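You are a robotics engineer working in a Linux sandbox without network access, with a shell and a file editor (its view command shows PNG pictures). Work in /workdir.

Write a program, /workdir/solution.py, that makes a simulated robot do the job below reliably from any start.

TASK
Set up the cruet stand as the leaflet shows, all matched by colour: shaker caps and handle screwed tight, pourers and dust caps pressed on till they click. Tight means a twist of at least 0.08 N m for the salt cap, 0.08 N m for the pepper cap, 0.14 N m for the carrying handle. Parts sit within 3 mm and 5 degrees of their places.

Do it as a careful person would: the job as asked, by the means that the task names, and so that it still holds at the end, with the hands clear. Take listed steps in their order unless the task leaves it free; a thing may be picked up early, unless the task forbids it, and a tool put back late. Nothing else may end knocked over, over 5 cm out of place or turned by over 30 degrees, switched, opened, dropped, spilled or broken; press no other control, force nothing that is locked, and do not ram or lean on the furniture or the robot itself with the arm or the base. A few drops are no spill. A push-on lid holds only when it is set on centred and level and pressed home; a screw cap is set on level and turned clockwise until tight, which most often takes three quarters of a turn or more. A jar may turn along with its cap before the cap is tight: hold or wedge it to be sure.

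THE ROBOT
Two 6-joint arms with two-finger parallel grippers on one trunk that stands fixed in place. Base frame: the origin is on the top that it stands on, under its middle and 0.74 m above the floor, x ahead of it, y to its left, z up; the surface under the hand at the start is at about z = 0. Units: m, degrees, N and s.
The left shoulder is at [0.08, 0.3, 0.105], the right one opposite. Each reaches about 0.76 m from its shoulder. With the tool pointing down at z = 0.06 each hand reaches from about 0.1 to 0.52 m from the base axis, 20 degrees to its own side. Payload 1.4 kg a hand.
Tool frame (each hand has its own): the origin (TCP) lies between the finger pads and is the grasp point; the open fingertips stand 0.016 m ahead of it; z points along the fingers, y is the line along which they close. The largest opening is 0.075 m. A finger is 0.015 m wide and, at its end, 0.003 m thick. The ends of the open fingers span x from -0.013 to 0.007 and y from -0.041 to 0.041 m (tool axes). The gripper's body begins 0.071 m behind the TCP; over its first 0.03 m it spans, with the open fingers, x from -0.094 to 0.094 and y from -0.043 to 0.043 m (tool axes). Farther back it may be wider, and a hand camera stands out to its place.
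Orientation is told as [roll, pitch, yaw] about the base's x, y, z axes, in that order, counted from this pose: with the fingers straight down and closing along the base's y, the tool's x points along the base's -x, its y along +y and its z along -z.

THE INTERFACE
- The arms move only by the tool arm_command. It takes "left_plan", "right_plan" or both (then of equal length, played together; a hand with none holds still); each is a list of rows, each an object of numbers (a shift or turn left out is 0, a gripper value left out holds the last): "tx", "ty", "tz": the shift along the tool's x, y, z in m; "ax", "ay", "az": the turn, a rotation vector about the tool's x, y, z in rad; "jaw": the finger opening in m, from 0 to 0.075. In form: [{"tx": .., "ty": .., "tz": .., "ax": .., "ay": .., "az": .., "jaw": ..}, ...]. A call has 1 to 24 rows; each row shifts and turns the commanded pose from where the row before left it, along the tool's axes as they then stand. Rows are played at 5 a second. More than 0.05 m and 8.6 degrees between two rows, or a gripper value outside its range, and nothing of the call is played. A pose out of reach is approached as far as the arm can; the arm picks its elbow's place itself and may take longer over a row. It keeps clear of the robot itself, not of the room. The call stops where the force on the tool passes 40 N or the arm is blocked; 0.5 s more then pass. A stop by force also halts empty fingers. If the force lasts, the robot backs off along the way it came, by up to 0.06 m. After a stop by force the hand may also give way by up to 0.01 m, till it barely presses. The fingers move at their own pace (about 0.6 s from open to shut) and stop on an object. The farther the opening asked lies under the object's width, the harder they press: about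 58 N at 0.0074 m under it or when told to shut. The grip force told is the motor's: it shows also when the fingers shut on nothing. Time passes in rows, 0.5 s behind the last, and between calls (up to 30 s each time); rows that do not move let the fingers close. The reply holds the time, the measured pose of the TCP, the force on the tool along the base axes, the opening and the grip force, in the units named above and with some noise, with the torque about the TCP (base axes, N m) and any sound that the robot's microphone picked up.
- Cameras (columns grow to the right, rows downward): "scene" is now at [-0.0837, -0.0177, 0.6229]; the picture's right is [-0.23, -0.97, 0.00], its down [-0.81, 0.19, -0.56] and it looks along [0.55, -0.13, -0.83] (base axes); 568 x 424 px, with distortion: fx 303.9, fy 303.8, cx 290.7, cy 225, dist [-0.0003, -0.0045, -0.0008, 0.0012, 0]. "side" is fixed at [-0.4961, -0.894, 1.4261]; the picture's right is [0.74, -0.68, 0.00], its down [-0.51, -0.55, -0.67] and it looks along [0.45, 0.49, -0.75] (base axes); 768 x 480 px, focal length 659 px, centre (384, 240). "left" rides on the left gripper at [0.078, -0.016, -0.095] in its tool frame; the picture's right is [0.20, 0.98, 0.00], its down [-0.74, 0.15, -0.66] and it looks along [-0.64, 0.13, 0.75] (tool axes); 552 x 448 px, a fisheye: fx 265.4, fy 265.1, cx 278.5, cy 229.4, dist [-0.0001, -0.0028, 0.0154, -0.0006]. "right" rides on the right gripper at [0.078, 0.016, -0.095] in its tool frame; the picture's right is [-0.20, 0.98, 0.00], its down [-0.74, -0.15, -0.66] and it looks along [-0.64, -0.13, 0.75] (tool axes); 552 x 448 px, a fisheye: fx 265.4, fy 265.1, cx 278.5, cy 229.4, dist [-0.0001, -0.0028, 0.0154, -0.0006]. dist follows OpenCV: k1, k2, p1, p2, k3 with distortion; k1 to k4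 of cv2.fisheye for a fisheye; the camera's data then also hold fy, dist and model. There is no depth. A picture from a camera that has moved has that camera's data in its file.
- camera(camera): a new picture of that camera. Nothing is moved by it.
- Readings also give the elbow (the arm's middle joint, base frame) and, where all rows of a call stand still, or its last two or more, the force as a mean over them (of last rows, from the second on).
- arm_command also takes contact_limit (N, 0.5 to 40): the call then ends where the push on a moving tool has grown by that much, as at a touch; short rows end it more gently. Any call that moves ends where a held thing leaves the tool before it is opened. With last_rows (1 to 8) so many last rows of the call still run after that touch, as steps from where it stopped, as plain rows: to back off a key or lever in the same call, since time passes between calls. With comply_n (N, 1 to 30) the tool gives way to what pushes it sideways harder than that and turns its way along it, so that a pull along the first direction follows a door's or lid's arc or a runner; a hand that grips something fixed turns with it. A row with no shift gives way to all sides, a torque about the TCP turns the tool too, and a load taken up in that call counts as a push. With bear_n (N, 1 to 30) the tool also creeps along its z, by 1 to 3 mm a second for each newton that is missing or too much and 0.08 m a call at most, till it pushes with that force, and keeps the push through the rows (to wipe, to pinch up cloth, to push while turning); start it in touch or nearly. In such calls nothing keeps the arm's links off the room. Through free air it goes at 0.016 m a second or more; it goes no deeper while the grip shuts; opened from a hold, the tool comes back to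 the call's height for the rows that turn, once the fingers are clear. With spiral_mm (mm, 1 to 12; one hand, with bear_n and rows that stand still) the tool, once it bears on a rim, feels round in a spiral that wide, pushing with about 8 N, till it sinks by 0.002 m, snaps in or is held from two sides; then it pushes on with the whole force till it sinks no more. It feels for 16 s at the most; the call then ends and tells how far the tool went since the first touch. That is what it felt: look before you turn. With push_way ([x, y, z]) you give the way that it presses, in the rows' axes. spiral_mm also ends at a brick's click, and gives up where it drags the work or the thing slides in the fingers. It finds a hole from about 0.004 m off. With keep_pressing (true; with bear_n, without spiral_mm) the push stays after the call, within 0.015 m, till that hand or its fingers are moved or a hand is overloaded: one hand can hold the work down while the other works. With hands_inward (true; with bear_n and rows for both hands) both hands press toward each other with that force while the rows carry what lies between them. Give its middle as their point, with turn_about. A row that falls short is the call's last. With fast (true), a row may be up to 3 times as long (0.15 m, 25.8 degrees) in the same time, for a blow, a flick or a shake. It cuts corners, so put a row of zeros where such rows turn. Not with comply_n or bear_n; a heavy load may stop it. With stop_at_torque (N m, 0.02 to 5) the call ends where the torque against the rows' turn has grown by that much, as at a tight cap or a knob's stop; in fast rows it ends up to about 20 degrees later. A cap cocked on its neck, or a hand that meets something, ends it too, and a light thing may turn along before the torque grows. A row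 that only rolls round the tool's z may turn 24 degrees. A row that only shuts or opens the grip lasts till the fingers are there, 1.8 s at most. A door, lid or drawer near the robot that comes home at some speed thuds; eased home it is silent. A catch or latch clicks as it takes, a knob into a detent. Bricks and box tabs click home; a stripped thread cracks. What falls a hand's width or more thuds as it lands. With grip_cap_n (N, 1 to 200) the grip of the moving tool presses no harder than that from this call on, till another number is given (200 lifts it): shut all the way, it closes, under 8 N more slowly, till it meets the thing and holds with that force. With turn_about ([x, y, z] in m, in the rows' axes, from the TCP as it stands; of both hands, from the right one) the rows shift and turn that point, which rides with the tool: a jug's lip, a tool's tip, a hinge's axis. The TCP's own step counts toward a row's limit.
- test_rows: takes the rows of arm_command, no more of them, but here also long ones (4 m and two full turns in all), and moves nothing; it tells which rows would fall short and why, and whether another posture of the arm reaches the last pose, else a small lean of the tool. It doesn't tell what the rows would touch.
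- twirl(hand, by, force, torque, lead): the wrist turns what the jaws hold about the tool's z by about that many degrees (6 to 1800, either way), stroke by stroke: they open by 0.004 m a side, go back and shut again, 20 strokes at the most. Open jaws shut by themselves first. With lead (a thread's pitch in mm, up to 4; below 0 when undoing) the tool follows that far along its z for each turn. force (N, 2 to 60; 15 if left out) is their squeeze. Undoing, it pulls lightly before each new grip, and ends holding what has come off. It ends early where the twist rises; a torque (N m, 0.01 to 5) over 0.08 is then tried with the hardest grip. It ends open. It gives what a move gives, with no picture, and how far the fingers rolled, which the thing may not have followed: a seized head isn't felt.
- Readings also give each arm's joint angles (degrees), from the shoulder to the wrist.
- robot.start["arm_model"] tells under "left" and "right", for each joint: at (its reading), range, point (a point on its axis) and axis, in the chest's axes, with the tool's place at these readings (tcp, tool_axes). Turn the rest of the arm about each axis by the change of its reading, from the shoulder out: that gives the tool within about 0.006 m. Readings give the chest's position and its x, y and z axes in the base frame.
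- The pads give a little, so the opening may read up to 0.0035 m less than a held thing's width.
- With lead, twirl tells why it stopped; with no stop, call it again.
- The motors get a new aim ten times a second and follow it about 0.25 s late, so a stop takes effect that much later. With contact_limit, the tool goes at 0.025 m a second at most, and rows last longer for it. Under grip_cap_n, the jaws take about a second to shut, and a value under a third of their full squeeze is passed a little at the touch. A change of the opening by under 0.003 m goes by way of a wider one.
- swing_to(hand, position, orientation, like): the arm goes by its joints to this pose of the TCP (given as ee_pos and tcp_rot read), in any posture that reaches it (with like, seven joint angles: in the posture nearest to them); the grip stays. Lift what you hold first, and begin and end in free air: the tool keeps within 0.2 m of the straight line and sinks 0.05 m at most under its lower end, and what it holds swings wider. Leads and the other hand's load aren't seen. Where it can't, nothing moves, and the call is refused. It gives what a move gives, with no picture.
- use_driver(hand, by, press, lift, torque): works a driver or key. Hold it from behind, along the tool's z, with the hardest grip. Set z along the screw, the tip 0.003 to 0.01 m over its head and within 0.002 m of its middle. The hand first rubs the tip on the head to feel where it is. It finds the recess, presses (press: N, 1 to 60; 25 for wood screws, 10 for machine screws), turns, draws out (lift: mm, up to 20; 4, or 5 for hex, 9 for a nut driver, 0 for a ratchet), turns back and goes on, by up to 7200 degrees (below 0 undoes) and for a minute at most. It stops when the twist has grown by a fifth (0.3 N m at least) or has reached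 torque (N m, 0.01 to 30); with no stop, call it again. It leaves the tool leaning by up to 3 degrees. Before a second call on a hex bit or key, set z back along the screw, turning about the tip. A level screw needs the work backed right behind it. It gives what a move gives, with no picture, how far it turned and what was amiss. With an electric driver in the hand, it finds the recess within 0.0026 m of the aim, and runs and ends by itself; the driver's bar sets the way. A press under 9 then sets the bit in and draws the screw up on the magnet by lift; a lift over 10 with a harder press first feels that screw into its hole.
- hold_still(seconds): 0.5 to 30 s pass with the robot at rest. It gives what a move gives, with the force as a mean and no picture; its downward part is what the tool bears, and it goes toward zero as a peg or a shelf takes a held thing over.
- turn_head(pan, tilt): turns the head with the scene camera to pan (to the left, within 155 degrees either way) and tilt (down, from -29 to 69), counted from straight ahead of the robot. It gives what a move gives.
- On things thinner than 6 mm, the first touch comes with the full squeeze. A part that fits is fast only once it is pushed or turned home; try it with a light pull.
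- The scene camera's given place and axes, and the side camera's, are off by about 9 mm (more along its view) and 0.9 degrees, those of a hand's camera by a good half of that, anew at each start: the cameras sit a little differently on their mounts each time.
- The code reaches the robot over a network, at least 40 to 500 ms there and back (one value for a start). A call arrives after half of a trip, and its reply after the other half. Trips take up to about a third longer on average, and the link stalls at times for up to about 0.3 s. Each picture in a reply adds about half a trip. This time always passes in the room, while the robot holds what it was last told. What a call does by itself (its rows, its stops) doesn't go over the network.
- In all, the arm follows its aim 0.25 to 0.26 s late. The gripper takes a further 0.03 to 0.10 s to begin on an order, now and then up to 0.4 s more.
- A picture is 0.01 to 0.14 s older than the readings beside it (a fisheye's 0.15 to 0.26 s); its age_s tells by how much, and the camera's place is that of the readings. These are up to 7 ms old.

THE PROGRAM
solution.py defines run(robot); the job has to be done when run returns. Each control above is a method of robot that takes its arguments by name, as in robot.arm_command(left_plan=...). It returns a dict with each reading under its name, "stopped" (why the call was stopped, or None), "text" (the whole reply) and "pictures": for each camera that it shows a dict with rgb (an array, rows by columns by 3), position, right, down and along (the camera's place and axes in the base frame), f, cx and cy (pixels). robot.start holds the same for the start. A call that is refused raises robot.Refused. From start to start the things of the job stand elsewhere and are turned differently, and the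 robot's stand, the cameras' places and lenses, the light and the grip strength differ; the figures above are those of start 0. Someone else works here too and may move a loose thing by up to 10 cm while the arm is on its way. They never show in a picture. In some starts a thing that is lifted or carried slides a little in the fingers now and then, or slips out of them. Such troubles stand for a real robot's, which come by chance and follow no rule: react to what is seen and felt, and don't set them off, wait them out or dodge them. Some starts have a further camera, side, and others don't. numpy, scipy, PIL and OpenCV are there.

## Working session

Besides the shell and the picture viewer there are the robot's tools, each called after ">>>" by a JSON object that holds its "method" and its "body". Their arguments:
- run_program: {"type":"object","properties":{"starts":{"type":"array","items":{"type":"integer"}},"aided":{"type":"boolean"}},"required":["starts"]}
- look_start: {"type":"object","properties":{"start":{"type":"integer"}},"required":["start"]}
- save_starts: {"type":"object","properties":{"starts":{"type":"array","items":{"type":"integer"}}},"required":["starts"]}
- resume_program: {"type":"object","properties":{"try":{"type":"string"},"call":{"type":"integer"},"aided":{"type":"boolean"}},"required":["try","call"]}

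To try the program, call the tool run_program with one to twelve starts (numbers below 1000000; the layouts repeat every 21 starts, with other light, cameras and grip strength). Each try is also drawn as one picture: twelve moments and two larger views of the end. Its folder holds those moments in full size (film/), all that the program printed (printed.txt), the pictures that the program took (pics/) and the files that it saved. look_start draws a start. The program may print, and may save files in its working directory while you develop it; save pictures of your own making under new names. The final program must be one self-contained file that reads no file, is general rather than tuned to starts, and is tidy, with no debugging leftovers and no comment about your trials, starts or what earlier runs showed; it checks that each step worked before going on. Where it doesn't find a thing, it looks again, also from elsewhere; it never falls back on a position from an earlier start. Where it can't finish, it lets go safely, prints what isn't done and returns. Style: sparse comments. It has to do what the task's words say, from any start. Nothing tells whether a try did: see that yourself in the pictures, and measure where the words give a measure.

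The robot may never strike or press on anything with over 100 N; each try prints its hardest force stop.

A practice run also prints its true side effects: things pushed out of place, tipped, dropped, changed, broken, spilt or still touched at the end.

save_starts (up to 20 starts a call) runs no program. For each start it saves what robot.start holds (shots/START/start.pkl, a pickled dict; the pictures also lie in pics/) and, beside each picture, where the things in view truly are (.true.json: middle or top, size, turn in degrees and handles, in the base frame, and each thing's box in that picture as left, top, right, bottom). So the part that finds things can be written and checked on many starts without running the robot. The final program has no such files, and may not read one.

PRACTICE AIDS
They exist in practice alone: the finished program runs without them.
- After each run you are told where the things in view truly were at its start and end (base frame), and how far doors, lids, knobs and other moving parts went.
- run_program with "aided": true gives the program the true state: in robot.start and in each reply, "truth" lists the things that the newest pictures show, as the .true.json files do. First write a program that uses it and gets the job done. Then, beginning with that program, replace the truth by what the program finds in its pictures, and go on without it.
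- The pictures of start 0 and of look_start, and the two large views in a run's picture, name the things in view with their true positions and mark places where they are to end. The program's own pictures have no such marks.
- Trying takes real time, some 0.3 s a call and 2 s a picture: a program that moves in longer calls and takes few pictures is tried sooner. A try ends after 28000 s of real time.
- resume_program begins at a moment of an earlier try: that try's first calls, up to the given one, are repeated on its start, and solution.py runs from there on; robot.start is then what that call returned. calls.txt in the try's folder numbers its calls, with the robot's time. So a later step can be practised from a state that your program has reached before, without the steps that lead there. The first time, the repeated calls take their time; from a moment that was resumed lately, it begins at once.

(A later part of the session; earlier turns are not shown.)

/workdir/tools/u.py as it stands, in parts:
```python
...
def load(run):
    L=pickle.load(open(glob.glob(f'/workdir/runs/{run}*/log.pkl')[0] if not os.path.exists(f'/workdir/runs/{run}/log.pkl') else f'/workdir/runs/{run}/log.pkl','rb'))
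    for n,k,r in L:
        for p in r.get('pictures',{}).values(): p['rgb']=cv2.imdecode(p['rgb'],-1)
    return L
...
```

```bash
cd /workdir && cat src/arm.py src/bench.py
```

```text
# ---- Moving an arm

class Trouble(Exception):
    pass


def read_pose(reply, side):
    roll, pitch, yaw = reply[side + '_tcp_rot']
    return pose(reply[side + '_ee_pos'], rotz(yaw) @ roty(pitch) @ rotx(roll) @ DOWN)


class Arm(Linkage):
    OPEN = 0.075
    STIFFNESS = vec(80, 80, 80, 10, 10, 10)
    DRAG = np.radians([0.35, 0.85, 0.85, 0.85, 0.65, 0.6])
    SAG = np.radians([0, -0.15, -0.1, 0, 0, 0])

    def __init__(self, bench, side):
        start = bench.robot.start
        chest = pose(start['chest position'], np.array(start['chest axes']).T)
        chain = Chain(start['arm_model'][side], chest)
        super().__init__(bench.belief, chain, chain.ik(read_pose(start, side))[0])
        self.bench, self.side, self.width = bench, side, start[side + '_width']
        self.outward = np.sign(chain.foot[1])
        self.lag = self.DRAG * (1, 1, 1, -1, 1, 1)
        self.aim, self.load, self.weight = None, None, 0.0
        self.camera = Body(self.belief)
        self.mount = inv(read_pose(start, side)) @ Picture(start['pictures'][side]).given
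        self.camera.put(self.pose() @ self.mount, spread(4, 4, 0.35, 0.35), self)
        self.fingers = [Body(self.belief, finger_shape(sign), 'finger') for sign in (1, -1)]
        self.take(start)

    def take(self, reply):
        self.moved_to(self.chain.ik(read_pose(reply, self.side))[0])
        self.width = reply[self.side + '_width']
        for finger, sign in zip(self.fingers, (1, -1)):
            finger.carrier, finger.local = self, pose((0, sign * self.width / 2, 0))

    def hand_balls(self, jaw):
        finger = FINGER_BALLS + (0, jaw / 2, 0, 0)
        lens, root = self.camera.local[:3, 3] - 0.011 * self.camera.local[:3, 2], vec(-0.015, 0, -0.125)
        stalk = [(*(root + s * (lens - root)), 0.008) for s in (0.2, 0.35, 0.5, 0.65, 0.8)]
        return np.vstack([finger, finger * (1, -1, 1, 1), PALM_BALLS, stalk, (*lens, 0.019)])

    def link_balls(self, q):
        _, p, axes = self.chain.frames(q)
        back = unit(np.cross(p[..., 3, :] - p[..., 2, :], axes[..., 2, :]))
        centres = [p[..., 1, :] + s * (p[..., 2, :] - p[..., 1, :]) for s in (0.2, 0.4, 0.6, 0.8, 1)]
        centres += [p[..., 2, :] + s * (p[..., 3, :] - p[..., 2, :]) + 0.05 * (1 - s) * back for s in (0.17, 0.34, 0.5, 0.67, 0.84, 1)]
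        centres += [(p[..., 3, :] + p[..., 4, :]) / 2 - 0.035 * axes[..., 4, :], p[..., 4, :] - 0.05 * axes[..., 4, :]]
        return np.stack(centres, -2), vec(45, 42, 42, 48, 55, 50, 42, 40, 38, 38, 44, 34, 34) / 1000

    def balls(self):
        hand, (centres, radii) = self.hand_balls(self.width), self.link_balls(self.posture())
        return np.vstack([np.c_[apply(self.pose(), hand[:, :3]), hand[:, 3]], np.c_[centres, radii]])

    def call(self, name, **arguments):
        reply = self.bench.call(name, **arguments)
        if reply['stopped']:
            self.aim = None
        return reply

    def anchor(self):
        """Rows count from the commanded pose, which only a swing sets to a known value."""
        T = self.chain.fk(self.q + self.bias(self.q))
        R = T[:3, :3] @ DOWN
        angles = np.degrees([np.arctan2(R[2, 1], R[2, 2]), -np.arcsin(R[2, 0]), np.arctan2(R[1, 0], R[0, 0])])
        try:
            self.bench.call('swing_to', hand=self.side, position=T[:3, 3].tolist(), orientation=angles.tolist())
        except self.bench.robot.Refused:
            T = self.chain.fk(self.q)
        self.aim = T

    def play(self, commands, jaw=None, **options):
        if self.aim is None:
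            self.anchor()
        rows = []
        for T in self.chain.fk(np.array(commands)):
            distance, angle = gap(self.aim, T)
            for left in range(int(max(distance / 0.049, angle / 8.5)) + 1, 0, -1):
                step = between(self.aim, T, 1 / left)
                E = inv(self.aim) @ step
                rows.append(dict(zip(('tx', 'ty', 'tz', 'ax', 'ay', 'az'), np.r_[E[:3, 3], logm(E[:3, :3])].tolist())))
                self.aim = step
        if jaw is not None:
            rows[0]['jaw'] = float(np.clip(jaw, 0, self.OPEN))
        for k in range(0, len(rows), 24):
            reply = self.call('arm_command', **{self.side + '_plan': rows[k:k + 24]}, **options)
            if reply['stopped']:
                break
        return reply

    def bias(self, q, push=0.0, at=None):
        """How far the joints must be commanded ahead to bear the load and to press down with push at a tool point."""
        T = self.chain.fk(q)
        torque = np.zeros(6)
        if self.load:
            torque += self.weight * self.chain.jacobian(q, apply(T @ self.load.local, self.load.shape.middle))[2]
        if push:
            torque -= push * self.chain.jacobian(q, apply(T, at))[2]
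        return self.SAG + torque / self.STIFFNESS

    def commands(self, postures, push=0.0, at=None):
        readings = np.array([q - self.error(q) for q in postures])
        moving = np.clip(np.diff([self.q, *readings], axis=0) / np.radians(0.15), -1, 1)
        return [q + self.DRAG * m + self.bias(q, push, at) for q, m in zip(readings, moving)]

    def pace(self, path, speed):
        """The path cut into rows, gently started and ended."""
        T = self.chain.fk(path)
        steps = [max(gap(a, b)[0] / 0.04, gap(a, b)[1] / 7, np.degrees(np.abs(d).max()) / 10) for a, b, d in zip(T, T[1:], np.diff(path, axis=0))]
        done = np.r_[0, np.cumsum(steps)] + 1e-9 * np.arange(len(path))
        count = int(done[-1] / speed) + 3
        rate = np.minimum(np.minimum(np.arange(count), np.arange(count)[::-1]) + 1, 3) / 3
        return np.stack([np.interp(np.cumsum(rate) / rate.sum() * done[-1], done, joint) for joint in path.T], 1)

    def follow(self, paths, speed=1.0, jaw=None, push=0.0, at=None, **options):
        commands = self.commands(np.vstack([self.pace(path, speed) for path in paths]), push, at)
        return self.play(commands + commands[-1:], jaw, **options)

    def line(self, goal, start=None):
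        start = self.pose() if start is None else start
        path, margins = self.chain.ik(np.array([between(start, goal, s) for s in np.linspace(0, 1, 9)]))
        if margins[1:].min() < min(0.3, margins[0]):
            raise Trouble(f'the {self.side} hand cannot reach there')
        return path

    def glide(self, goal, speed=0.3, **options):
        return self.follow([self.line(goal)], speed, **options)

    def relax(self, jaw=None, rows=1, **options):
        return self.play([self.q + self.bias(self.q)] * rows, jaw, **options)

    def set_jaw(self, jaw, force=200):
        self.call('arm_command', **{self.side + '_plan': [{'jaw': float(min(jaw, self.OPEN))}]}, grip_cap_n=force)

    def settle(self, goal, at, tolerance=0.0005):
        """Work the joints past their friction until the tool point at is level with where the goal posture has it."""
        goal = goal - self.error(goal)
        J = self.chain.jacobian(goal, apply(self.chain.fk(goal), at))
        way = vec(1, 1, 1, -1, 1, 1)
        lag, moving, wanted = self.lag, np.ones(6, bool), goal
        for _ in range(7):
            rest = self.q + self.bias(self.q)
            end = np.where(moving, wanted + self.bias(goal) + lag, rest)
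            back = np.where(moving, end - way * (2 * self.DRAG + np.radians(0.8)), rest)
            self.play([back] * 3 + [back + (end - back) * s for s in (1 / 3, 2 / 3, 1, 1)])
            lag += 0.7 * moving * np.clip(wanted - self.q, -0.01, 0.01)
            miss = (goal - self.q) * (1, 0, 1, 1, 1, 1)
            off = J[:2] @ miss
            if np.degrees(norm(J[3:] @ miss)) > 1.2:
                moving, wanted = np.ones(6, bool), goal
            elif norm(off) < tolerance:
                break
            else:
                fix = np.zeros(6)
                fix[3:5] = np.linalg.lstsq(J[:2, 3:5], off, rcond=0.1)[0]
                moving, wanted = np.abs(fix) * norm(J[:2], axis=0) > 0.6 * tolerance, self.q + fix
            tolerance *= 1.07
        return norm(off)


# ---- The robot at its table: looking, and finding free ways

class Bench:
    CEILING = 0.235

    def __init__(self, robot):
        self.robot, self.belief, self.arms = robot, Belief(), []
        self.arms = [Arm(self, side) for side in ('left', 'right')]
        self.head = Body(self.belief)
        self.board = Body(self.belief, board_shape(), 'board')
        self.things, self.views = [], []
        self.keep_high = True
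        self.random = np.random.default_rng(0)

    def call(self, name, **arguments):
        reply = getattr(self.robot, name)(**arguments)
        for arm in self.arms:
            arm.take(reply)
        return reply

    def other(self, arm):
        return self.arms[arm is self.arms[0]]

    def scene(self):
        return [body for body in [self.board] + self.things if body.local is not None]

    def turn_head(self, pan, tilt):
        self.call('turn_head', pan=pan, tilt=tilt)
        self.head.local = None

    def views_from(self, *arms):
        """New pictures from the hands' cameras and, for None, from the head's."""
        time.sleep(0.35)
        pictures = []
        for arm in arms:
            name = arm.side if arm else 'scene'
            pictures.append(Picture(self.robot.camera(camera=name)['pictures'][name]))
            if arm:
                arm.moved_to(arm.chain.ik(pictures[-1].given @ inv(arm.mount))[0])
            elif self.head.local is None:
                self.head.put(pictures[-1].given, spread(7, 8, 0.7, 0.7))
        return [self.view(picture, arm) for picture, arm in zip(pictures, arms)]

    def view(self, picture, arm):
        shapes = [(PALM, a.pose()) for a in self.arms] + [(f.shape, f.pose()) for a in self.arms for f in a.fingers]
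        balls = []
        for a in self.arms:
            rest = a.balls()[2 * len(FINGER_BALLS) + len(PALM_BALLS):]
            balls += [rest[6:] if a is arm else rest + (0, 0, 0, 0.002), [(*(a.chain.foot - (0, 0, z)), 0.058) for z in (0, 0.06)]]
        return View(picture, arm.camera if arm else self.head, shapes, np.vstack(balls))

    def look(self, *cameras, thing=None, guesses=()):
        """Correct the estimate by new pictures. Of the guesses at where a thing has got to, the one that fits best is taken."""
        views = self.views_from(*cameras)
        before, best = self.belief.save(), None
        for guess in (None, *guesses):
            self.belief.restore(before)
            if guess:
                thing.put(*guess)
            sightings = self.agree(views)
            score = quality([s for s in sightings if s.body is thing])
            if best is None or score > best[0] + 0.03:
                best = score, sightings, self.belief.save()
        self.belief.restore(best[2])
        self.keep(views)
        return best[1]

    def agree(self, views):
        """Align with the views; where one does not fit, doubt the arm that took it and then leave it out."""
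        before = self.belief.save()
        for doubt in (0.6, 2.0, None):
            sightings = self.belief.align(views, self.scene(), self.scene())
            poor = [v for v in views if quality([s for s in sightings if s.view is v]) < 0.36]
            if not poor:
                return sightings
            self.belief.restore(before)
            for view in poor if doubt else ():
                (view.camera.carrier or view.camera).loosen(spread(4, 4, 1, 1) * doubt)
        views = [v for v in views if v not in poor]
        return self.belief.align(views, self.scene(), self.scene())

    def keep(self, views):
        for view in views:
            view.freeze(self.board)
        self.views = (self.views + views)[-8:]

    def clearance(self, arm, q, jaw, moved=(), spare=(), others=True, load=True):
        """Least distance of the arm at each posture from everything, and the same with some grace for what may be near."""
        hand, (links, link_radii), T = arm.hand_balls(jaw), arm.link_balls(q), arm.chain.fk(q)
        if arm.load and load:
            hand = np.vstack([np.c_[apply(arm.load.local, arm.load.skin), np.zeros(len(arm.load.skin))], hand])
        P = np.concatenate([apply(T, hand[:, :3]), links], 1)
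        radii = np.r_[hand[:, 3], link_radii]
        hard = P[..., 2] - radii
        hard[:, :len(hand)] -= self.CEILING * self.keep_high
        soft = hard + 0.012
        poses = dict(moved)
        obstacles = [(b.shape, poses.get(b, b.pose()), b in spare or b is self.board) for b in self.scene() if b in poses or not b.rides_on(arm)]
        obstacles += [(MAST, np.eye(4), False)] + [(PEDESTAL, pose(a.chain.foot), False) for a in self.arms]
        for shape, M, near in obstacles:
            L = (P - M[:3, 3]) @ M[:3, :3]
            close = np.all((L > shape.low - 0.03 - radii[:, None]) & (L < shape.high + 0.03 + radii[:, None]), -1)
            if shape is PEDESTAL and np.allclose(M[:3, 3], arm.chain.foot):
                close[:, len(hand):] = False
            d = shape.distance(L[close]) - np.broadcast_to(radii, close.shape)[close]
            hard[close], soft[close] = np.minimum(hard[close], d), np.minimum(soft[close], d + 0.008 * near)
        rest = [(P[:, :len(hand):3], radii[:len(hand):3], links[:, :8], link_radii[:8]),
                (P[:, len(hand) - 1:len(hand)], radii[len(hand) - 1:len(hand)], links[:, :9], link_radii[:9])]
        if others:
            balls = self.other(arm).balls()
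            big = radii > 0.0065
            balls = np.vstack([balls[:2 * len(FINGER_BALLS):5], balls[2 * len(FINGER_BALLS):]])
            some = big | (np.arange(len(radii)) % 4 == 0)
            rest.append((P[:, some], radii[some] + 0.012, balls[None, :, :3], balls[:, 3]))
        apart = np.min([ball_gap(*pair) for pair in rest], 0)
        return np.minimum(hard.min(1), apart).clip(max=0.03), np.minimum(soft.min(1), apart).clip(max=0.03)

    def exits(self, arm, q):
        """Postures above and behind q, by which a way may leave it or reach it."""
        T = arm.chain.fk(q)
        back = unit((arm.chain.foot - T[:3, 3]) * (1, 1, 0))
        found = [q]
        for rise in (0.03, 0.06, 0.1, 0.15, 0.2):
            for retreat in (0, 0.06, 0.12):
                turns = np.array([expm(np.cross(UP, back) * np.radians(a)) for a in (0, 8, 16, 25, 40)])
                options, margins = arm.chain.ik(pose(T[:3, 3] + rise * UP + retreat * back, turns @ T[:3, :3]))
                found += list(options[margins > 2][:1])
        return found

    def route(self, arm, goal, jaw):
        """The shortest of a set of ways to the goal posture that keeps clear of everything."""
        start = arm.posture()
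        ends = np.array([start, goal])
        tips, room = arm.chain.fk(ends)[:, :3, 3], self.clearance(arm, ends, jaw)[0]
        most_tilt = 180 if not arm.load else tilt_of(arm.chain.fk(ends) @ arm.load.local).max() + 27
        known = {}

        def leg(a, b):
            key = a.tobytes(), b.tobytes()
            if key not in known:
                path = np.linspace(a, b, 3 + int(np.abs(b - a) @ vec(0.5, 0.5, 0.5, 0.3, 0.2, 0.12) / 0.012))
                T = arm.chain.fk(path)
                away = norm(T[:, None, :3, 3] - tips, axis=2) + 0.1 * np.abs(path[:, None] - ends).max(2)
                need = np.minimum((np.minimum(room, 0.012) - 0.002 + 0.2 * away).min(1), 0.02)
                lack = (need - self.clearance(arm, path, jaw)[0]).max()
                known[key] = path, lack + (bool(arm.load) and tilt_of(T @ arm.load.local).max() > most_tilt)
            return known[key]

        def length(stops):
            T = arm.chain.fk(np.array(stops))
            return norm(np.diff(T[:, :3, 3], axis=0), axis=1).sum() + 0.05 * np.abs(np.diff(stops, axis=0)).sum() + 0.03 * len(stops)

        outs = [a for a in self.exits(arm, start) if a is start or leg(start, a)[1] <= 0]
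        ins = [b for b in self.exits(arm, goal) if b is goal or leg(b, goal)[1] <= 0]
        highs = [np.r_[pan, np.radians([-25, 85, 75]), (start[4:] + goal[4:]) * share] for pan in (start[0], goal[0], (start[0] + goal[0]) / 2) for share in (0, 0.5)]
        for middles in ([[]], [[h] for h in highs] + [[highs[0], highs[2]]]):
            ways = [[start] + [a] * (a is not start) + middle + [b] * (b is not goal) + [goal] for a in outs for b in ins for middle in middles]
            for stops in sorted(ways, key=length):
                if all(leg(a, b)[1] <= 0 for a, b in zip(stops, stops[1:])):
                    return [leg(a, b)[0] for a, b in zip(stops, stops[1:])]
        return None

    def travel(self, arm, goal, jaw=None):
        width = arm.width if jaw is None else max(jaw, arm.width)
        paths = self.route(arm, goal, width)
        if paths is None and not self.parked(self.other(arm)):
            self.park(self.other(arm))
            paths = self.route(arm, goal, width)
        if paths is None:
            raise Trouble(f'the {arm.side} arm finds no free way')
        if arm.follow(paths, 0.7 if arm.load else 1.0, jaw)['stopped'] and not arm.load:
            raise Trouble(f'the {arm.side} arm was stopped on its way')

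    def rise(self, arm):
        """Straight up until the fingers are above everything that may stand on the table."""
        T = arm.pose()
        ahead = unit((T[:3, 3] - arm.chain.foot) * (1, 1, 0))
        turns = np.array([expm(np.cross(ahead, UP) * np.radians(a)) for a in range(0, 70, 2)])
        path = [arm.posture()]
        for z in np.arange(T[2, 3] + 0.02, self.CEILING + 0.06, 0.02):
            options, margins = arm.chain.ik(pose(vec(*T[:2, 3], z), turns @ T[:3, :3]))
            path += list(options[margins > 3][:1])
        if len(path) > 1:
            arm.follow([np.array(path)])

    def rest_posture(self, arm):
        return np.radians([20 * arm.outward, -32, 78, 92, 0, 0])

    def parked(self, arm):
        return np.degrees(np.abs(arm.posture() - self.rest_posture(arm)).max()) < 8

    def park(self, arm):
        if not self.parked(arm):
            paths = self.route(arm, self.rest_posture(arm), arm.width)
            if paths is None:
                raise Trouble(f'the {arm.side} arm finds no way back')
            arm.follow(paths)

    def viewpoint(self, arm, points, distance, elevation, through=(), unlike=()):
        """A posture from which the hand's camera sees the points, about that far and that steeply."""
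        n, target, random, other = 12000, points.mean(0), self.random, self.other(arm)
        shapes = [(b.shape, inv(b.pose())) for b in self.scene() + other.fingers if b not in through] + [(PALM, inv(other.pose()))]
        own = [(f.shape, pose((0, -sign * arm.OPEN / 2, 0))) for f, sign in zip(arm.fingers, (1, -1))] + [(PALM, np.eye(4))]
        links = other.balls()[2 * len(FINGER_BALLS) + len(PALM_BALLS):]

        def rank(q):
            T = arm.chain.fk(q)
            eyes, P = apply(T, arm.camera.local[:3, 3]), apply(inv(T), points)
            rays, way = unit(apply(inv(arm.camera.local), P)), unit(target - eyes)
            hidden = (rays[..., 2] < 0.58) | (np.abs(rays[..., 1]) > 0.71)
            for shape, M in own:
                hidden |= shape.hides(apply(M, arm.camera.local[:3, 3]), apply(M, P.reshape(-1, 3)), 0.003).reshape(hidden.shape)
            for k, point in enumerate(points):
                hidden[:, k] |= passes(point, eyes, links[:, :3], links[:, 3])
                for shape, M in shapes:
                    hidden[:, k] |= shape.hides(apply(M, point), apply(M, eyes))
            cost = 6 * hidden.mean(1) + 2.5 * np.abs(np.log(norm(target - eyes, axis=1) / distance)) + 0.15 * np.abs(q - arm.posture()).sum(1)
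            cost += ((np.degrees(np.arcsin(-way[:, 2])) - elevation) / 22) ** 2 + 4 * (1 - rays.mean(1) @ vec(0, -0.26, 0.966))
            for eye in unlike:
                cost += 4 * (way @ unit(target - eye)) ** 2
            best = np.argsort(cost)[:250]
            return q[best[self.clearance(arm, q[best], arm.OPEN)[0] > 0.018]]

        R = rotz(random.uniform(0, 360, n)) @ roty(90 + np.clip(elevation + random.normal(0, 15, n), 8, 88)) @ rotz(random.uniform(0, 360, n))
        eyes = target - R[..., 2] * distance * random.uniform(0.9, 1.8, (n, 1))
        q, margins = arm.chain.ik(pose(eyes, R @ roty(random.uniform(-35, 35, n)) @ rotx(random.uniform(-40, 5, n))) @ inv(arm.camera.local))
        q = q[margins > 5][:1200]
        for step in (6, 3, 0):
            q = rank(q)[:20] if len(q) else q
            if len(q) and step:
                near = np.repeat(q, 400 // len(q), 0)
                near += np.radians(step) * random.normal(size=near.shape)
                q = np.vstack([q, near[arm.chain.margin(near) > 5]])
        return q[0] if len(q) else None

    def peer(self, arm, points, distance, elevation, **wishes):
        q = self.viewpoint(arm, points, distance, elevation, **wishes)
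        if q is not None:
            self.travel(arm, q, arm.OPEN)
        return q is not None


def ball_gap(A, a, B, b):
    square = np.sum(A * A, -1)[:, :, None] + np.sum(B * B, -1)[:, None] - 2 * A @ np.swapaxes(B, 1, 2)
    return (np.sqrt(np.maximum(square, 0)) - a[:, None] - b).min((1, 2))


def around(point, radius, height=0.0):
    return point + np.vstack([circle(radius, z, n=6) for z in (-height, height)] + [np.zeros(3)])
```

```bash
cd /workdir && cat src/things.py src/plan.py src/job.py src/dev.py src/x4.py
```

```text
# ---- The parts, the ways to hold them and their seats

class Grip:
    """The part's axis, at a height, runs between the pads so far ahead of the TCP; the hand leans from that axis.
    Flats repeat with a period and square up when gripped. In mm and degrees."""

    def __init__(self, height, lean, cost, width, period=0, ahead=13, span=None):
        self.lean, self.cost, self.period = lean, cost, period
        self.height, self.width, self.ahead, self.span = vec(height, width, ahead, span or width) / 1000

    def tools(self, azimuths):
        return tool_pose(self.height * UP, np.asarray(azimuths, float), self.lean) @ pose(-self.ahead * UP)

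    def azimuths(self):
        return np.arange(0, 360, self.period or 15)

    def opening(self, spare):
        return min(self.span + spare, Arm.OPEN)


def grips(heights, leans, best, *rest, cost=0.0, **options):
    return [Grip(h, lean, cost + 0.3 * k + abs(lean - best) / 50, *rest, **options) for k, h in enumerate(heights) for lean in leans]


STEEP = (-40, -30, -15, 0, 10, 20, 30, 40, 50)
ASKEW = (-135, -125, -110, -90, -70, -55, 60, 75, 90, 110, 125, 135, 150, 180, -150)
KINDS = {
    'shaker': (shaker_shape, grips((28, 34), STEEP, 10, 38, 90) + grips((30,), ASKEW, 90, 38, 90, 5, cost=2), 1.0, 40),
    'cruet': (cruet_shape, grips((55, 66), STEEP, 10, 46, 90) + grips((55,), ASKEW, 90, 46, 90, 5, cost=2), 1.5, 45),
    'cap': (cap_shape, grips((6, 8), STEEP, 10, 35) + grips((8,), ASKEW, 90, 35, ahead=12, cost=2), 0.1, 25),
    'pourer': (pourer_shape, grips((16, 19), STEEP, 10, 26) + grips((20,), ASKEW, 90, 26, ahead=11, cost=2), 0.1, 25),
    'dust cap': (dust_cap_shape, grips((8, 11), STEEP, 10, 15) + grips((11,), ASKEW, 90, 15, cost=2), 0.0, 20),
    'handle': (handle_shape, grips((100, 85), (60, 70, 80, 90), 70, 7.8, ahead=9) + grips((100, 80), (70, 80, 90, -90), 70, 7.8, cost=1)
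               + grips((176,), range(-30, 71, 10), 30, 6, 180, 0, 52, cost=1), 0.8, 50)}


class Thing(Body):
    def __init__(self, belief, name, kind, colour):
        make, self.grips, self.weight, self.squeeze = KINDS[kind]
        super().__init__(belief, make(colour), name)
        self.kind, self.colour = kind, colour
        self.symmetry = {'shaker': 90, 'cruet': 90, 'handle': 180}.get(kind, 0)
        rings = [circle(half[0], z, middle, 8) if is_round else rectangle(*half[:2], z, middle)
                 for middle, half, is_round in self.shape.blocks
                 for z in np.linspace(middle[2] - half[2], middle[2] + half[2], 2 + int(half[2] / 0.01))]
        self.skin = np.vstack(rings)


class Seat:
    """Where a part belongs on its host, how deep it goes in and how high it rests until it is fastened, in mm."""

    def __init__(self, thing, host, at, depth, rest=0, pitch=0, snaps=False):
        self.thing, self.host, self.local = thing, host, pose(np.divide(at, 1000))
        self.depth, self.rest, self.pitch = vec(depth, rest, pitch) / 1000
        self.snaps, self.done = snaps, False

    def pose(self):
        return self.host.pose() @ self.local

    def miss(self):
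        """Where the part is, counted from its seat."""
        return inv(self.pose()) @ self.thing.pose()

    def height(self):
        return self.miss()[2, 3]

    def level(self, height=None):
        """The pose on the seat's axis at a height, by default the part's own, turned as the part is."""
        M = self.miss()
        yaw = yaw_of(M) - (wrap(yaw_of(M), 90) if self.thing.symmetry == 90 else 0)
        return self.pose() @ pose((M[2, 3] if height is None else height) * UP, rotz(yaw))

    def entered(self):
        M = self.miss()
        return -0.003 < M[2, 3] < self.depth - 0.002 and norm(M[:2, 3]) < 0.003 and tilt_of(M) < 8


# ---- Choosing a grasp

STANDOFF = 0.04


def backed(T, distance):
    return T @ pose(-distance * UP)


def rate(bench, arm, thing, T, holds, jaw, lift):
    """Postures and costs for holding the thing at pose T by each of the holds; inf where that can't be done."""
    tools = T @ holds
    q, margins = arm.chain.ik(np.stack([tools, backed(tools, STANDOFF), raised(tools, lift)]))
    cost = np.full(len(tools), np.inf)
    ok = np.flatnonzero((margins[0] > 3) & (margins.min(0) > 2))
    if len(ok):
        there = bench.clearance(arm, q[:2, ok].reshape(-1, 6), jaw, {thing: T}, [thing], False, False)
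        above = bench.clearance(arm, q[2, ok], jaw, {thing: raised(T, lift)}, [thing], False, False)
        hard, soft = [np.minimum(a.reshape(2, -1).min(0), b) for a, b in zip(there, above)]
        q = q[0]
        strain = 1.5 * ramp(margins.min(0)[ok], 10, 2) + 0.3 * np.abs(q[ok, 4]) + 0.15 * np.abs(q[ok, 5])
        cost[ok] = np.where(hard > 0.0008, strain + 4 * ramp(soft, 0.016, 0.002) ** 2, np.inf)
        return q, cost
    return q[0], cost


def levelled(thing):
    """The thing's pose; if it is round, turned about its axis until its y axis is level."""
    T = thing.pose()
    if thing.symmetry == 0 or thing.kind == 'handle' and tilt_of(T) > 45:
        return T @ rotation(np.degrees(np.arctan2(T[2, 1], T[2, 0])))
    return T


def rotation(deg):
    return pose(R=rotz(deg))


def plan_move(bench, thing, goal, lift, avoid=()):
    """The cheapest arm, grip and tool pose in the thing's frame by which it gets from where it is to the goal."""
    T, best = levelled(thing), None
    for arm in bench.arms:
        for grip in thing.grips:
            if best and grip.cost > best[0]:
                continue
            azimuths = grip.azimuths()
            if grip.period == 180:
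                azimuths = np.add.outer(azimuths, (0, -20, 20, -35, 35)).ravel()
            picks = rate(bench, arm, thing, T, grip.tools(azimuths), grip.opening(0.024), 0.03)[1] + grip.cost
            picks += np.abs(wrap(azimuths, grip.period)) / 30 if grip.period else 0
            picks += 2 * sum(a is arm and g.lean == grip.lean for a, g in avoid)
            if picks.min() < (best[0] if best else np.inf):
                places = rate(bench, arm, thing, goal, grip.tools(grip.azimuths()), grip.opening(0.012), lift)[1]
                reach = 3 * ramp(norm(T[:2, 3] - arm.chain.foot[:2]), 0.45, 0.75)
                if picks.min() + places.min() + reach < (best[0] if best else np.inf):
                    best = picks.min() + places.min() + reach, arm, grip, inv(thing.pose()) @ T @ grip.tools(azimuths[picks.argmin()])
    return best and best[1:]


# ---- The job

class Job:
    def __init__(self, robot):
        self.bench = bench = Bench(robot)
        self.belief = belief = bench.belief
        self.base = base = Body(belief, base_shape(), 'base')
        steps = [[] for _ in range(5)]
        for side, spice, tint, liquid, hue in ((1, 'salt', BLUE, 'oil', GREEN), (-1, 'pepper', DARK, 'vinegar', RED)):
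            shaker, cap = [Thing(belief, f'{spice} {kind}', kind, tint) for kind in ('shaker', 'cap')]
            cruet, pourer, dust_cap = [Thing(belief, f'{liquid} {kind}', kind, hue) for kind in ('cruet', 'pourer', 'dust cap')]
            steps[0].append(Seat(shaker, base, (-40, 58 * side, 10), 18))
            steps[1].append(Seat(cap, shaker, (0, 0, 63), 7))
            steps[2].append(Seat(cruet, base, (36, 58 * side, 10), 18))
            steps[3].append(Seat(pourer, cruet, (0, 0, 104), 14, snaps=True))
            steps[4].append(Seat(dust_cap, pourer, (0, 0, 41), 13, snaps=True))
        self.seats = sum(steps, []) + [Seat(Thing(belief, 'carrying handle', 'handle', METAL), base, (0, 0, 28), 12)]
        bench.things = [base] + [seat.thing for seat in self.seats]

    def prepare(self):
        bench = self.bench
        for arm, view in zip(bench.arms, bench.views_from(*bench.arms)):
            view.shapes = []
            self.belief.align([view], arm.fingers, [])
        for arm in bench.arms:
            bench.rise(arm)
            bench.park(arm)
        bench.turn_head(0, 60)

    def reach_for(self, arm, thing, hold, jaw):
        self.bench.travel(arm, arm.chain.ik(backed(thing.pose() @ hold, STANDOFF))[0], jaw)
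        self.bench.look(arm)
        self.close_in(arm, lambda: thing.pose() @ hold)

    def close_in(self, arm, goal):
        shift = np.zeros(3)
        for attempt in range(5):
            miss = (inv(arm.pose()) @ goal())[:3, 3]
            trace('reach miss', miss * 1000)
            if np.all(np.abs(miss) < (0.0022, 0.0035, 0.0018)):
                break
            shift += 0.7 * arm.pose()[:3, :3] @ miss * (attempt > 0)
            T = pose(shift) @ goal()
            arm.follow([arm.line(backed(T, 0.015)), arm.line(T, backed(T, 0.015))], 0.3)
            self.bench.look(arm)

    def grab(self, arm, thing, grip):
        arm.set_jaw(0, thing.squeeze)
        trace('width', arm.width * 1000, grip.width * 1000)
        if not -0.0045 < arm.width - grip.width < 0.003:
            raise Trouble(f'the {thing.name} is not in the fingers')
        self.attach(arm, thing, grip)

    def attach(self, arm, thing, grip):
        L = inv(arm.pose()) @ thing.pose()
        contact = apply(L, (grip.height + 0.005) * UP) * (1, 0, 1)
        axis = unit(L[:3, 2] * (1, 0, 1))
        R = expm(np.cross(L[:3, 2], axis)) @ L[:3, :3]
        if grip.period:
            R = R @ rotz(wrap(np.degrees(np.arctan2(-R[1, 0], R[1, 1])), grip.period))
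        thing.put(arm.pose() @ pose(contact - (grip.height + 0.005) * axis, R), np.r_[0.0015, 0.0006, 0.0015, np.radians([1, 2, 1])], arm)
        arm.load, arm.weight, arm.grip = thing, thing.weight, grip

    def pick(self, arm, thing, grip, hold):
        self.reach_for(arm, thing, hold, opening(grip, 0.024))
        self.grab(arm, thing, grip)
        arm.glide(raised(arm.pose(), 0.03))
        self.bench.look(arm)

    def release(self, arm, host, sigma):
        arm.relax()
        self.detach(arm, host, sigma)
        arm.set_jaw(opening(arm.grip, 0.014))

    def detach(self, arm, host, sigma):
        arm.load.put(arm.load.pose(), sigma, host)
        arm.load = None

    def withdraw(self, arm):
        arm.glide(backed(arm.pose(), STANDOFF), 0.5)

    def watch(self, arm, point, radius):
        other = self.bench.other(arm)
        across = point - arm.camera.pose()[:3, 3]
        return [arm, other] if self.bench.peer(other, around(point, radius, 0.006), 0.15, 25, across=across) else [arm]

    def calibrate(self):
        bench = self.bench
        for arm in bench.arms:
            for offset, distance in (((0, 0.12, 0.03), 0.34), ((-0.06, 0.25, 0.03), 0.26)):
                bench.peer(arm, around(apply(self.base.pose(), vec(*offset) * (1, arm.outward, 1)), 0.06), distance, 50)
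                bench.look(arm)
            bench.park(arm)

    def insert(self, arm, seat):
        bench, thing = self.bench, seat.thing
        yaws = np.arange(0, 360, 90 if thing.symmetry == 90 else 15)
        cost = rate(bench, arm, thing, seat.pose(), rotation(yaws) @ inv(thing.local), opening(arm.grip, 0.012), seat.depth + 0.015)[1]
        spin = rotation(yaws[cost.argmin()])

        def posture(height):
            return arm.chain.ik(raised(seat.pose(), height) @ spin @ inv(thing.local))[0]

        def lifted(q, dz):
            return q + np.eye(6)[1] * dz / arm.chain.jacobian(q, apply(arm.chain.fk(q), thing.local[:3, 3]))[2, 1]

        bench.travel(arm, posture(seat.depth + 0.015))
        cameras = self.watch(arm, apply(seat.pose(), seat.depth * UP), 0.012)
        thing.loosen(np.r_[0.001, 0.0002, 0.001, np.radians([0.3, 2, 0.3])])
        bench.look(*cameras)
        for attempt in range(3):
            left = arm.settle(lifted(posture(seat.depth), 0.006), thing.local[:3, 3])
            bench.look(*cameras)
            entry = arm.chain.fk(lifted(arm.posture(), seat.depth - seat.miss()[2, 3])) @ thing.local
            miss = inv(seat.pose() @ spin) @ entry
            trace('settle left %.1f' % (left * 1000), 'entry miss', miss[:2, 3] * 1000, 'tilt %.1f yaw %.1f' % (tilt_of(miss), yaw_of(miss)), 'h %.1f' % (1000 * (seat.miss()[2, 3] - seat.depth)), seat=seat)
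            if norm(miss[:2, 3]) < 0.001:
                break
        start = arm.posture()
        inside = lifted(start, seat.depth - 0.008 - seat.miss()[2, 3])
        arm.follow([np.linspace(start, inside, 3)], 0.06)
        trace('in 8', seat=seat)
        arm.follow([np.array([arm.posture(), posture(-0.001)])], 0.06)
        trace('down', seat=seat)
        thing.loosen(np.r_[0.001, 0.0002, 0.001, np.radians([0.3, 2, 0.3])])
        bench.look(*cameras)
        trace('looked', seat=seat)
        return cameras, posture

    def arc(self, arm, seat, hold, way):
        """Postures that carry the hold round the seat's axis, as far as there is room."""
        frame = seat.pose() @ pose(seat.miss()[2, 3] * UP)
        q, cost = rate(self.bench, arm, seat.thing, frame, rotation(way * np.arange(0, 171, 10)) @ hold, opening(arm.grip, 0.016), 0.0)
        return q[:np.argmin(np.r_[cost[1:] < 4, False]) + 1]

    def hold_on(self, arm, seat):
        """The arm's grip as it should be, from the side where the hand now is."""
        M = inv(seat.pose()) @ arm.pose()
        return arm.grip.tools(np.degrees(np.arctan2(-M[0, 1], M[1, 1])))

    def screw(self, arm, seat):
        thing, turned = seat.thing, 0
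        for stroke in range(12):
            q = self.arc(arm, seat, rotation(yaw_of(seat.miss())) @ inv(thing.local), -1)
            for k in range(0, len(q) - 1, 2):
                path = q[k:k + 3]
                r = arm.follow([path], 0.8, push=3, at=thing.local[:3, 3])
                lag = np.degrees(logm(arm.chain.fk(path[-1])[:3, :3] @ arm.pose()[:3, :3].T))
                turned += 10 * (len(path) - 1)
                trace('turn', turned, 'lag', lag, 'M', r[arm.side + '_torque'][2], 'Fz', r[arm.side + '_wrist_force'][2], 'w', arm.width * 1000, seat=seat)
                if lag[2] < -2.5:
                    return
            self.release(arm, seat.host, spread(0.5, 1, 0.5, 1))
            arm.follow([np.vstack([arm.posture(), self.arc(arm, seat, self.hold_on(arm, seat), 1)])])
            self.bench.look(arm)
            hold = self.hold_on(arm, seat)
            self.close_in(arm, lambda: seat.pose() @ pose(seat.miss()[2, 3] * UP) @ hold)
            self.grab(arm, thing, arm.grip)


# ---- development only
import pickle, re, os, traceback


class Logged:
    def __init__(s, robot):
        s.r = robot; s.start = robot.start; s.Refused = robot.Refused; s.log = [('start', {}, robot.start)]; s.truth = {}; s.note(robot.start); s.t = 0

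    def note(s, r):
        for t in r.get('truth', []): s.truth[t['name']] = t
        s.t = r.get('time_s', getattr(s, 't', 0)); s.last = r if 'time_s' in r else s.last

    def __getattr__(s, name):
        def f(**k):
            try:
                r = getattr(s.r, name)(**k)
            except s.Refused as e:
                s.log.append((name, k, {'refused': str(e)})); print('REFUSED', name, e); raise
            s.log.append((name, k, r)); s.note(r); odd(name, r)
            return r
        return f

    def save(s):
        out = []
        for n, k, r in s.log:
            r = dict(r)
            if 'pictures' in r: r['pictures'] = {c: dict(p, rgb=cv2.imencode('.png', p['rgb'])[1]) for c, p in r['pictures'].items()}
            out.append((n, k, r))
        pickle.dump(out, open('log.pkl', 'wb'))


np.set_printoptions(suppress=True, precision=2, linewidth=220)


def true_pose(t, body):
    tilt, yaw = t.get('tilt', 0), t['yaw']
    if 'base' in t['name'] or 'board' in t['name']:
        return pose((t['centre'][0], t['centre'][1], t['foot_top_z'][0]), rotz(yaw + 90))
    R = rotz(yaw) @ (rotx(tilt) if 'handle' in t['name'] else roty(tilt))
    return pose(np.array(t['centre']) - R @ body.shape.middle, R)


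def from_truth(job, truth):
    b = job.bench
    b.board.put(true_pose(truth['cruet board'], b.board), spread(8, 0.5, 0.05, 1))
    job.base.put(true_pose(truth['cruet base'], job.base), spread(1, 0.2, 0.05, 0.5), b.board)
    for s in job.seats:
        t = s.thing; T = true_pose(truth[t.name], t)
        t.put(T, spread(5, 0.2, 0.1, 5) if tilt_of(T) < 1 or tilt_of(T) > 179 else spread(5, 3, 8, 10), b.board)


DEV = {}


def odd(name, r):
    if name == 'camera': return
    lines = [l for l in r['text'].split('\n') if not re.match(r'(time_s|left_|right_|chest|head pan|truth|(left|right) joints allow)', l) and l.strip()]
    if lines or r['stopped']: trace('   TEXT', r['stopped'], ' / '.join(lines)[:300], [k for k in r if 'sound' in k or 'hear' in k])


def trace(*a, seat=None):
    r = DEV['robot']; extra = ''
    if seat and r.truth:
        m = seat.miss(); t, h = r.truth[seat.thing.name], r.truth[seat.host.name if seat.host.name != 'base' else 'cruet base']
        H = true_pose(dict(h, tilt=0), seat.host); S = H @ seat.local
        d = (np.array(t['centre']) - apply(S, seat.thing.shape.middle)) * 1000
        e = (seat.thing.centre() - apply(seat.pose(), seat.thing.shape.middle)) * 1000
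        extra = f"| est {e.round(1)} t{tilt_of(m):.1f} y{yaw_of(m):.1f} true {d.round(0)} t{t['tilt']} y{wrap(t['yaw'] - h['yaw']):.0f}"
    elif seat:
        m = seat.miss(); extra = f"| est {(m[:3, 3] * 1000).round(1)} t{tilt_of(m):.1f} y{yaw_of(m):.1f}"
    print(f"[{len(r.log) - 1} {r.t:.0f}s]", *[np.round(x, 1) if isinstance(x, (np.ndarray, float)) else x for x in a], extra, file=DEV['out'], flush=True)


def hook(robot):
    DEV['robot'] = robot = Logged(robot); DEV['out'] = open('trace.txt', 'w'); depth = [0]
    look = Bench.look

    def plain(x):
        if isinstance(x, (Body, Linkage)): return ('member', x.belief.members.index(x))
        if isinstance(x, Grip): return ('grip', vars(x))
        if isinstance(x, (list, tuple)): return ('list', [plain(y) for y in x])
        return ('raw', x)

    def record(cls, name):
        f = getattr(cls, name)

        def g(self, *a, **k):
            if not depth[0]:
                robot.log[-1][2].setdefault('events', []).append((cls.__name__, name, plain(self) if cls is Body else None, plain(a), {n: plain(v) for n, v in k.items()}))
            depth[0] += 1
            try: return f(self, *a, **k)
            finally: depth[0] -= 1
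        setattr(cls, name, g)

    def logged_look(self, *cameras, **k):
        out = look(self, *cameras, **k); log = robot.log
        for k, view in enumerate(self.views[-len(cameras):]):
            mine = [s for s in out if s.view is view]
            log[len(log) - len(cameras) + k][2]['overlay'] = [(s.body.name, s.uv.astype(np.float32), s.support, s.filled, s.share) for s in mine]
            if quality(mine) < 0.42: trace('   POOR VIEW', k, '%.2f' % quality(mine))
        return out
    Bench.look = logged_look
    for cls, names in ((Job, ('attach', 'detach')), (Body, ('loosen', 'put')), (Bench, ('look', 'views_from'))):
        for name in names: record(cls, name)
    return robot


def run(robot):
    robot = hook(robot)
    try:
        job = Job(robot); b = job.bench
        job.prepare()
        robot.camera(camera='scene')
        from_truth(job, robot.truth); b.keep_high = False
        b.look(None); job.calibrate()
        for seat in [job.seats[k] for k in (0, 2, 4, 6, 8, 10)]:
            thing = seat.thing
            arm, grip, hold = plan_move(b, thing, seat.pose(), seat.depth + 0.015)
            trace('==', thing.name, arm.side, grip.lean)
            job.pick(arm, thing, grip, hold)
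            cameras, posture = job.insert(arm, seat)
            if seat.force:
                arm.set_jaw(0, 50)
                for F in (5, 10, 15, 20, 25, 30):
                    r = arm.follow([np.array([arm.posture(), posture(-0.001)])], 0.3, push=F, at=thing.local[:3, 3])
                    trace('push', F, r[arm.side + '_wrist_force'], seat=seat)
                    if r['stopped'] or 'click' in r['text']: break
            if seat.torque:
                b.park(b.other(arm)); cameras = [arm]
                job.screw(arm, seat)
            job.release(arm, seat.host, spread(1, 1, 1, 1)); job.withdraw(arm)
            b.look(*cameras, thing=thing, guesses=[(seat.pose() @ rotation(yaw_of(seat.miss())), spread(1, 2, 1, 2), seat.host)]); trace('released', seat=seat)
    except Exception:
        traceback.print_exc()
    robot.save()
```

```bash
cd /workdir && cat tools/u.py tools/replay.py tools/ov.py tools/sheet.py tools/tr.sh tools/p1.py tools/fake.py; cat /tmp/t.py; ls shots/0 shots/0/pics; python3 -c "
import json
d=json.load(open('shots/0/pics/000_scene.true.json'))
print(json.dumps(d)[:5000])"
```

```text
"""offline helpers on the current sources"""
import sys,pickle,glob,time,os
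def use(*names):
    src=''.join(open(f'/workdir/src/{n}.py').read() for n in names)
    open('/tmp/cur.py','w').write(src); exec(compile(src,'/tmp/cur.py','exec'),sys._getframe(1).f_globals)
import numpy as np,cv2
np.set_printoptions(suppress=True,linewidth=220,precision=2)
def load(run):
    L=pickle.load(open(glob.glob(f'/workdir/runs/{run}*/log.pkl')[0] if not os.path.exists(f'/workdir/runs/{run}/log.pkl') else f'/workdir/runs/{run}/log.pkl','rb'))
    for n,k,r in L:
        for p in r.get('pictures',{}).values(): p['rgb']=cv2.imdecode(p['rgb'],-1)
    return L
def bright(rgb,g=.7): return (255*(np.asarray(rgb)[:,:,2::-1]/255.)**g).astype(np.uint8)
def tile(ims,cols,size=None,name='out/m.png'):
    if size: ims=[cv2.resize(i,size,interpolation=cv2.INTER_AREA) for i in ims]
    ims=list(ims)
    while len(ims)%cols: ims.append(ims[0]*0)
    cv2.imwrite('/workdir/'+name,np.vstack([np.hstack(ims[i:i+cols]) for i in range(0,len(ims),cols)]))
def dots(im,uv,col,scale,r=.9):
    for p in uv:
        if np.all(np.abs(p)<5000): cv2.circle(im,(int((p[0]+.5)*scale*16-8),int((p[1]+.5)*scale*16-8)),int(r*16),col,-1,cv2.LINE_AA,4)
import json
def truths(n):
    T={}
    for m in (n,n+21,n-21):
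        for f in glob.glob(f'/workdir/shots/{m}/pics/*.true.json'):
            j=json.load(open(f))
            for x in (j if isinstance(j,list) else j['things']): T.setdefault(x['name'],x)
    return T
class Still:
    def __init__(s,n): s.start=pickle.load(open(f'/workdir/shots/{n}/start.pkl','rb'))
"""replays the belief part of a logged try; cb(job, index, views, sightings, truth) after each look"""
from u import *
SRC=[n for n in 'geo vision parts belief arm bench find things plan job dev'.split() if os.path.exists(f'/workdir/src/{n}.py')]
use(*SRC)
time.sleep=lambda s:None
def replay(L,cb,upto=10**9):
    class Rp:
        start=L[0][2]; i=0
        def camera(s,camera): s.i+=1; assert L[s.i][1]['camera']==camera; return L[s.i][2]
    r=Rp(); job=Job(r); b=job.bench; M=b.belief.members; truth={}
    def un(x):
        k,v=x
        if k=='member': return M[v]
        if k=='list': return [un(y) for y in v]
        if k=='grip': g=Grip(0,0,0); vars(g).update(v); return g
        return v
    done=-1
    while r.i<min(len(L),upto):
        if done<r.i:
            done=r.i
            for t in L[r.i][2].get('truth',[]): truth[t['name']]=t
            for cls,name,me,a,k in L[r.i][2].get('events',[]):
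                a=un(a); k={n:un(v) for n,v in k.items()}
                if cls=='Body':
                    if r.i==0: continue
                    getattr(un(me),name)(*a,**k)
                elif cls=='Job': getattr(job,name)(*a,**k)
                elif name=='views_from':
                    for arm,v in zip(a,b.views_from(*a)):
                        if r.i<3: v.shapes=[]; b.belief.align([v],arm.fingers,[])
                else:
                    S=b.look(*a,**k)
                    for t in L[r.i][2].get('truth',[]): truth[t['name']]=t
                    cb(job,r.i,b.views[-len(a):],S,truth)
            if done<r.i: continue
        r.i+=1
        if r.i>=len(L): break
        n,k,rep=L[r.i]
        if n=='turn_head': b.head.local=None
        if 'left_ee_pos' in rep: [a.take(rep) for a in b.arms]
    return job
"""ov.py RUN cols size idx[:name[:half]] ... -> overlays"""
from u import *
L=load(sys.argv[1]); cols,size=int(sys.argv[2]),int(sys.argv[3]); ims=[]
for a in sys.argv[4:]:
    a=a.split(':'); i=int(a[0])
    while L[i][0]!='camera': i-=1
    n,k,r=L[i]; im=bright(r['pictures'][k['camera']]['rgb']); ov=r.get('overlay',[])
    c,h=np.array(im.shape[1::-1])/2,im.shape[1]/2
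    if len(a)>1:
        m=[o for o in ov if a[1].replace('_',' ') in o[0]]
        if m: uv=m[0][1]; c=(uv.min(0)+uv.max(0))/2; h=float(a[2]) if len(a)>2 else max(np.ptp(uv,axis=0).max()*.7,30)
    s=size/2/h; M=np.array([[s,0,(.5-c[0]+h)*s-.5],[0,s,(.5-c[1]+h)*s-.5]]); im=cv2.warpAffine(im,M,(size,size),flags=cv2.INTER_CUBIC)
    for o in ov: dots(im,o[1]@M[:,:2].T+M[:,2],(0,255,255) if o[2]>.3 else (255,0,255),1,.8)
    if k['camera']!='scene': im=im[::-1,::-1].copy()
    cv2.putText(im,f"{i} {k['camera']}",(3,14),0,.5,(0,255,255),1); ims.append(im)
    print(i,' '.join(f"{o[0][:9]}:{o[2]:.2f}/{o[3]:.2f}" for o in ov))
tile(ims,cols)
from u import *
L=load(sys.argv[1]); a,b,cols,w=map(int,sys.argv[2:6]); ims=[]
for i,(n,k,r) in enumerate(L):
    if n=='camera' and a<=i<=b:
        p=r['pictures'][k['camera']]; im=cv2.resize(bright(p['rgb']),(w,w*448//552),interpolation=cv2.INTER_AREA)
        cv2.putText(im,f"{i} {k['camera']}",(3,14),0,.5,(0,255,255),1); ims.append(im)
tile(ims,cols); print(len(ims))
#!/bin/sh
# tr.sh RUN from-pattern to-pattern
sed -n "/$2/,/$3/p" /workdir/runs/$1/trace.txt | sed -e 's/  */ /g' -e 's/\[ /[/g' -e 's/ \]/]/g' -e 's/\. / /g' -e 's/\.\]/]/g'
from u import *
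use('geo','vision','parts','belief','arm','bench','things','plan','job','dev')
for n in map(int,sys.argv[1:]):
    job=Job(Still(n)); b=job.bench; b.keep_high=False; from_truth(job,truths(n)); out=[]; t0=time.time()
    for s in job.seats:
        p=plan_move(b,s.thing,s.pose(),s.depth+.015)
        out.append(f"{p[0].side[0]}{p[1].lean}/{p[1].height*1000:.0f}" if p else 'NONE')
        s.thing.put(s.pose(),np.zeros(6),s.host)
    print(n,' '.join('%-8s'%o for o in out),'%.1fs'%(time.time()-t0))
"""kinematic stand-in for the robot: checks that planning code runs"""
import sys,pickle
exec(open('/workdir/solution.py').read())
class Fake:
    class Refused(Exception): pass
    def __init__(s,n):
        s.start=pickle.load(open(f'/workdir/shots/{n}/start.pkl','rb')); s.r=dict(s.start,stopped=None); s.T={h:read_pose(s.r,h) for h in('left','right')}
    def out(s):
        for h,T in s.T.items():
            R=T[:3,:3]@DOWN; s.r[h+'_ee_pos']=T[:3,3]; s.r[h+'_tcp_rot']=np.degrees([np.arctan2(R[2,1],R[2,2]),-np.arcsin(R[2,0]),np.arctan2(R[1,0],R[0,0])])
        return dict(s.r)
    def camera(s,camera): return {'pictures':{camera:s.start['pictures'][camera]}}
    def turn_head(s,**k): return s.out()
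    def swing_to(s,hand,position,orientation): s.T[hand]=read_pose({'_ee_pos':position,'_tcp_rot':orientation},''); return s.out()
    def arm_command(s,**k):
        for h in s.T:
            for r in k.get(h+'_plan',[]):
                s.T[h]=s.T[h]@twist(vec(*[r.get(a,0) for a in('tx','ty','tz','ax','ay','az')])); s.r['time_s']+=.2; s.r[h+'_width']=r.get('jaw',s.r[h+'_width'])
        return s.out()
import os; os.chdir('/tmp')
for n in sys.argv[1:]: run(Fake(n))
import sys; sys.path.insert(0,'/workdir/tools')
from replay import *
def cb(job,i,views,S,truth):
    if 345<i<380: print(i,[(s.body.name[:8],round(s.support,2),round(s.contrast,2)) for s in S if 'hand' in s.body.name or 'board' in s.body.name],1000*(job.seats[-1].thing.centre()-truth['carrying handle']['centre']))
replay(load('012_start0'),cb,380)
shots/0:
pics
start.pkl

shots/0/pics:
000_left.json
000_left.png
000_left.true.json
000_right.json
000_right.png
000_right.true.json
000_scene.json
000_scene.png
000_scene.true.json
000_side.json
000_side.png
000_side.true.json
{"time_s": 0.0, "things": [{"name": "oil cruet", "centre": [0.49, 0.109, 0.071], "size": [0.046, 0.046, 0.118], "yaw": 72.0, "tilt": 0, "foot_top_z": [0.012, 0.13], "box": [178, 152, 208, 196]}, {"name": "vinegar cruet", "centre": [0.438, -0.201, 0.071], "size": [0.046, 0.046, 0.118], "yaw": 30.0, "tilt": 0, "foot_top_z": [0.012, 0.13], "box": [305, 146, 330, 191]}, {"name": "salt shaker", "centre": [0.361, 0.124, 0.047], "size": [0.038, 0.038, 0.07], "yaw": -57.0, "tilt": 0, "foot_top_z": [0.012, 0.082], "box": [178, 208, 204, 238]}, {"name": "pepper shaker", "centre": [0.396, -0.271, 0.047], "size": [0.038, 0.038, 0.07], "yaw": 63.0, "tilt": 0, "foot_top_z": [0.012, 0.082], "box": [337, 168, 357, 196]}, {"name": "oil pourer", "centre": [0.484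, 0.285, 0.039], "size": [0.026, 0.026, 0.054], "yaw": -79.0, "tilt": 0, "foot_top_z": [0.012, 0.066], "box": [122, 190, 132, 204]}, {"name": "oil dust cap", "centre": [0.313, 0.208, 0.023], "size": [0.015, 0.015, 0.021], "yaw": 167.0, "tilt": 0, "foot_top_z": [0.012, 0.033], "box": [152, 247, 161, 256]}, {"name": "vinegar pourer", "centre": [0.484, -0.353, 0.039], "size": [0.026, 0.026, 0.054], "yaw": -62.0, "tilt": 0, "foot_top_z": [0.012, 0.066], "box": [360, 147, 370, 164]}, {"name": "vinegar dust cap", "centre": [0.324, -0.286, 0.023], "size": [0.015, 0.015, 0.021], "yaw": 16.0, "tilt": 0, "foot_top_z": [0.012, 0.033], "box": [357, 204, 364, 214]}, {"name": "salt cap", "centre": [0.225, 0.16, 0.02], "size": [0.035, 0.035, 0.016], "yaw": -128.0, "tilt": 0, "foot_top_z": [0.012, 0.028], "box": [170, 273, 189, 291]}, {"name": "pepper cap", "centre": [0.244, -0.252, 0.02], "size": [0.035, 0.035, 0.016], "yaw": -33.0, "tilt": 0, "foot_top_z": [0.012, 0.028], "box": [350, 231, 367, 247]}, {"name": "carrying handle", "centre": [0.244, -0.463, 0.113], "size": [0.052, 0.02, 0.202], "yaw": -2.0, "tilt": 0, "foot_top_z": [0.012, 0.214], "box": [460, 160, 487, 200]}, {"name": "cruet base", "centre": [0.407, -0.038, 0.032], "size": [0.2, 0.15, 0.04], "yaw": -90.0, "tilt": 0, "foot_top_z": [0.012, 0.052], "box": [214, 169, 302, 235]}, {"name": "cruet board", "centre": [0.367, -0.038, 0.019], "size": [0.86, 0.33, 0.038], "yaw": -90.0, "tilt": 0, "foot_top_z": [0.0, 0.038], "box": [68, 138, 414, 317]}, {"name": "red striped towel", "centre": [0.355, 0.582, 0.019], "corners": [[0.463, 0.466, 0.024], [0.528, 0.622, 0.002], [0.28, 0.683, 0.001], [0.264, 0.549, 0.001]], "top_z": 0.068, "own_corners": [[0.329, 0.669, 0.013], [0.264, 0.549, 0.001], [0.342, 0.473, 0.002], [0.528, 0.622, 0.002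]], "lies_open": 0.31, "box": [-15, 214, 57, 311]}, {"name": "cruet leaflet", "centre": [0.661, -0.004, 0.133], "size": [0.42, 0.193, 0.265], "yaw": -91.0, "tilt": 0, "foot_top_z": [0.0, 0.265], "box": [123, 34, 308, 177]}]}
```

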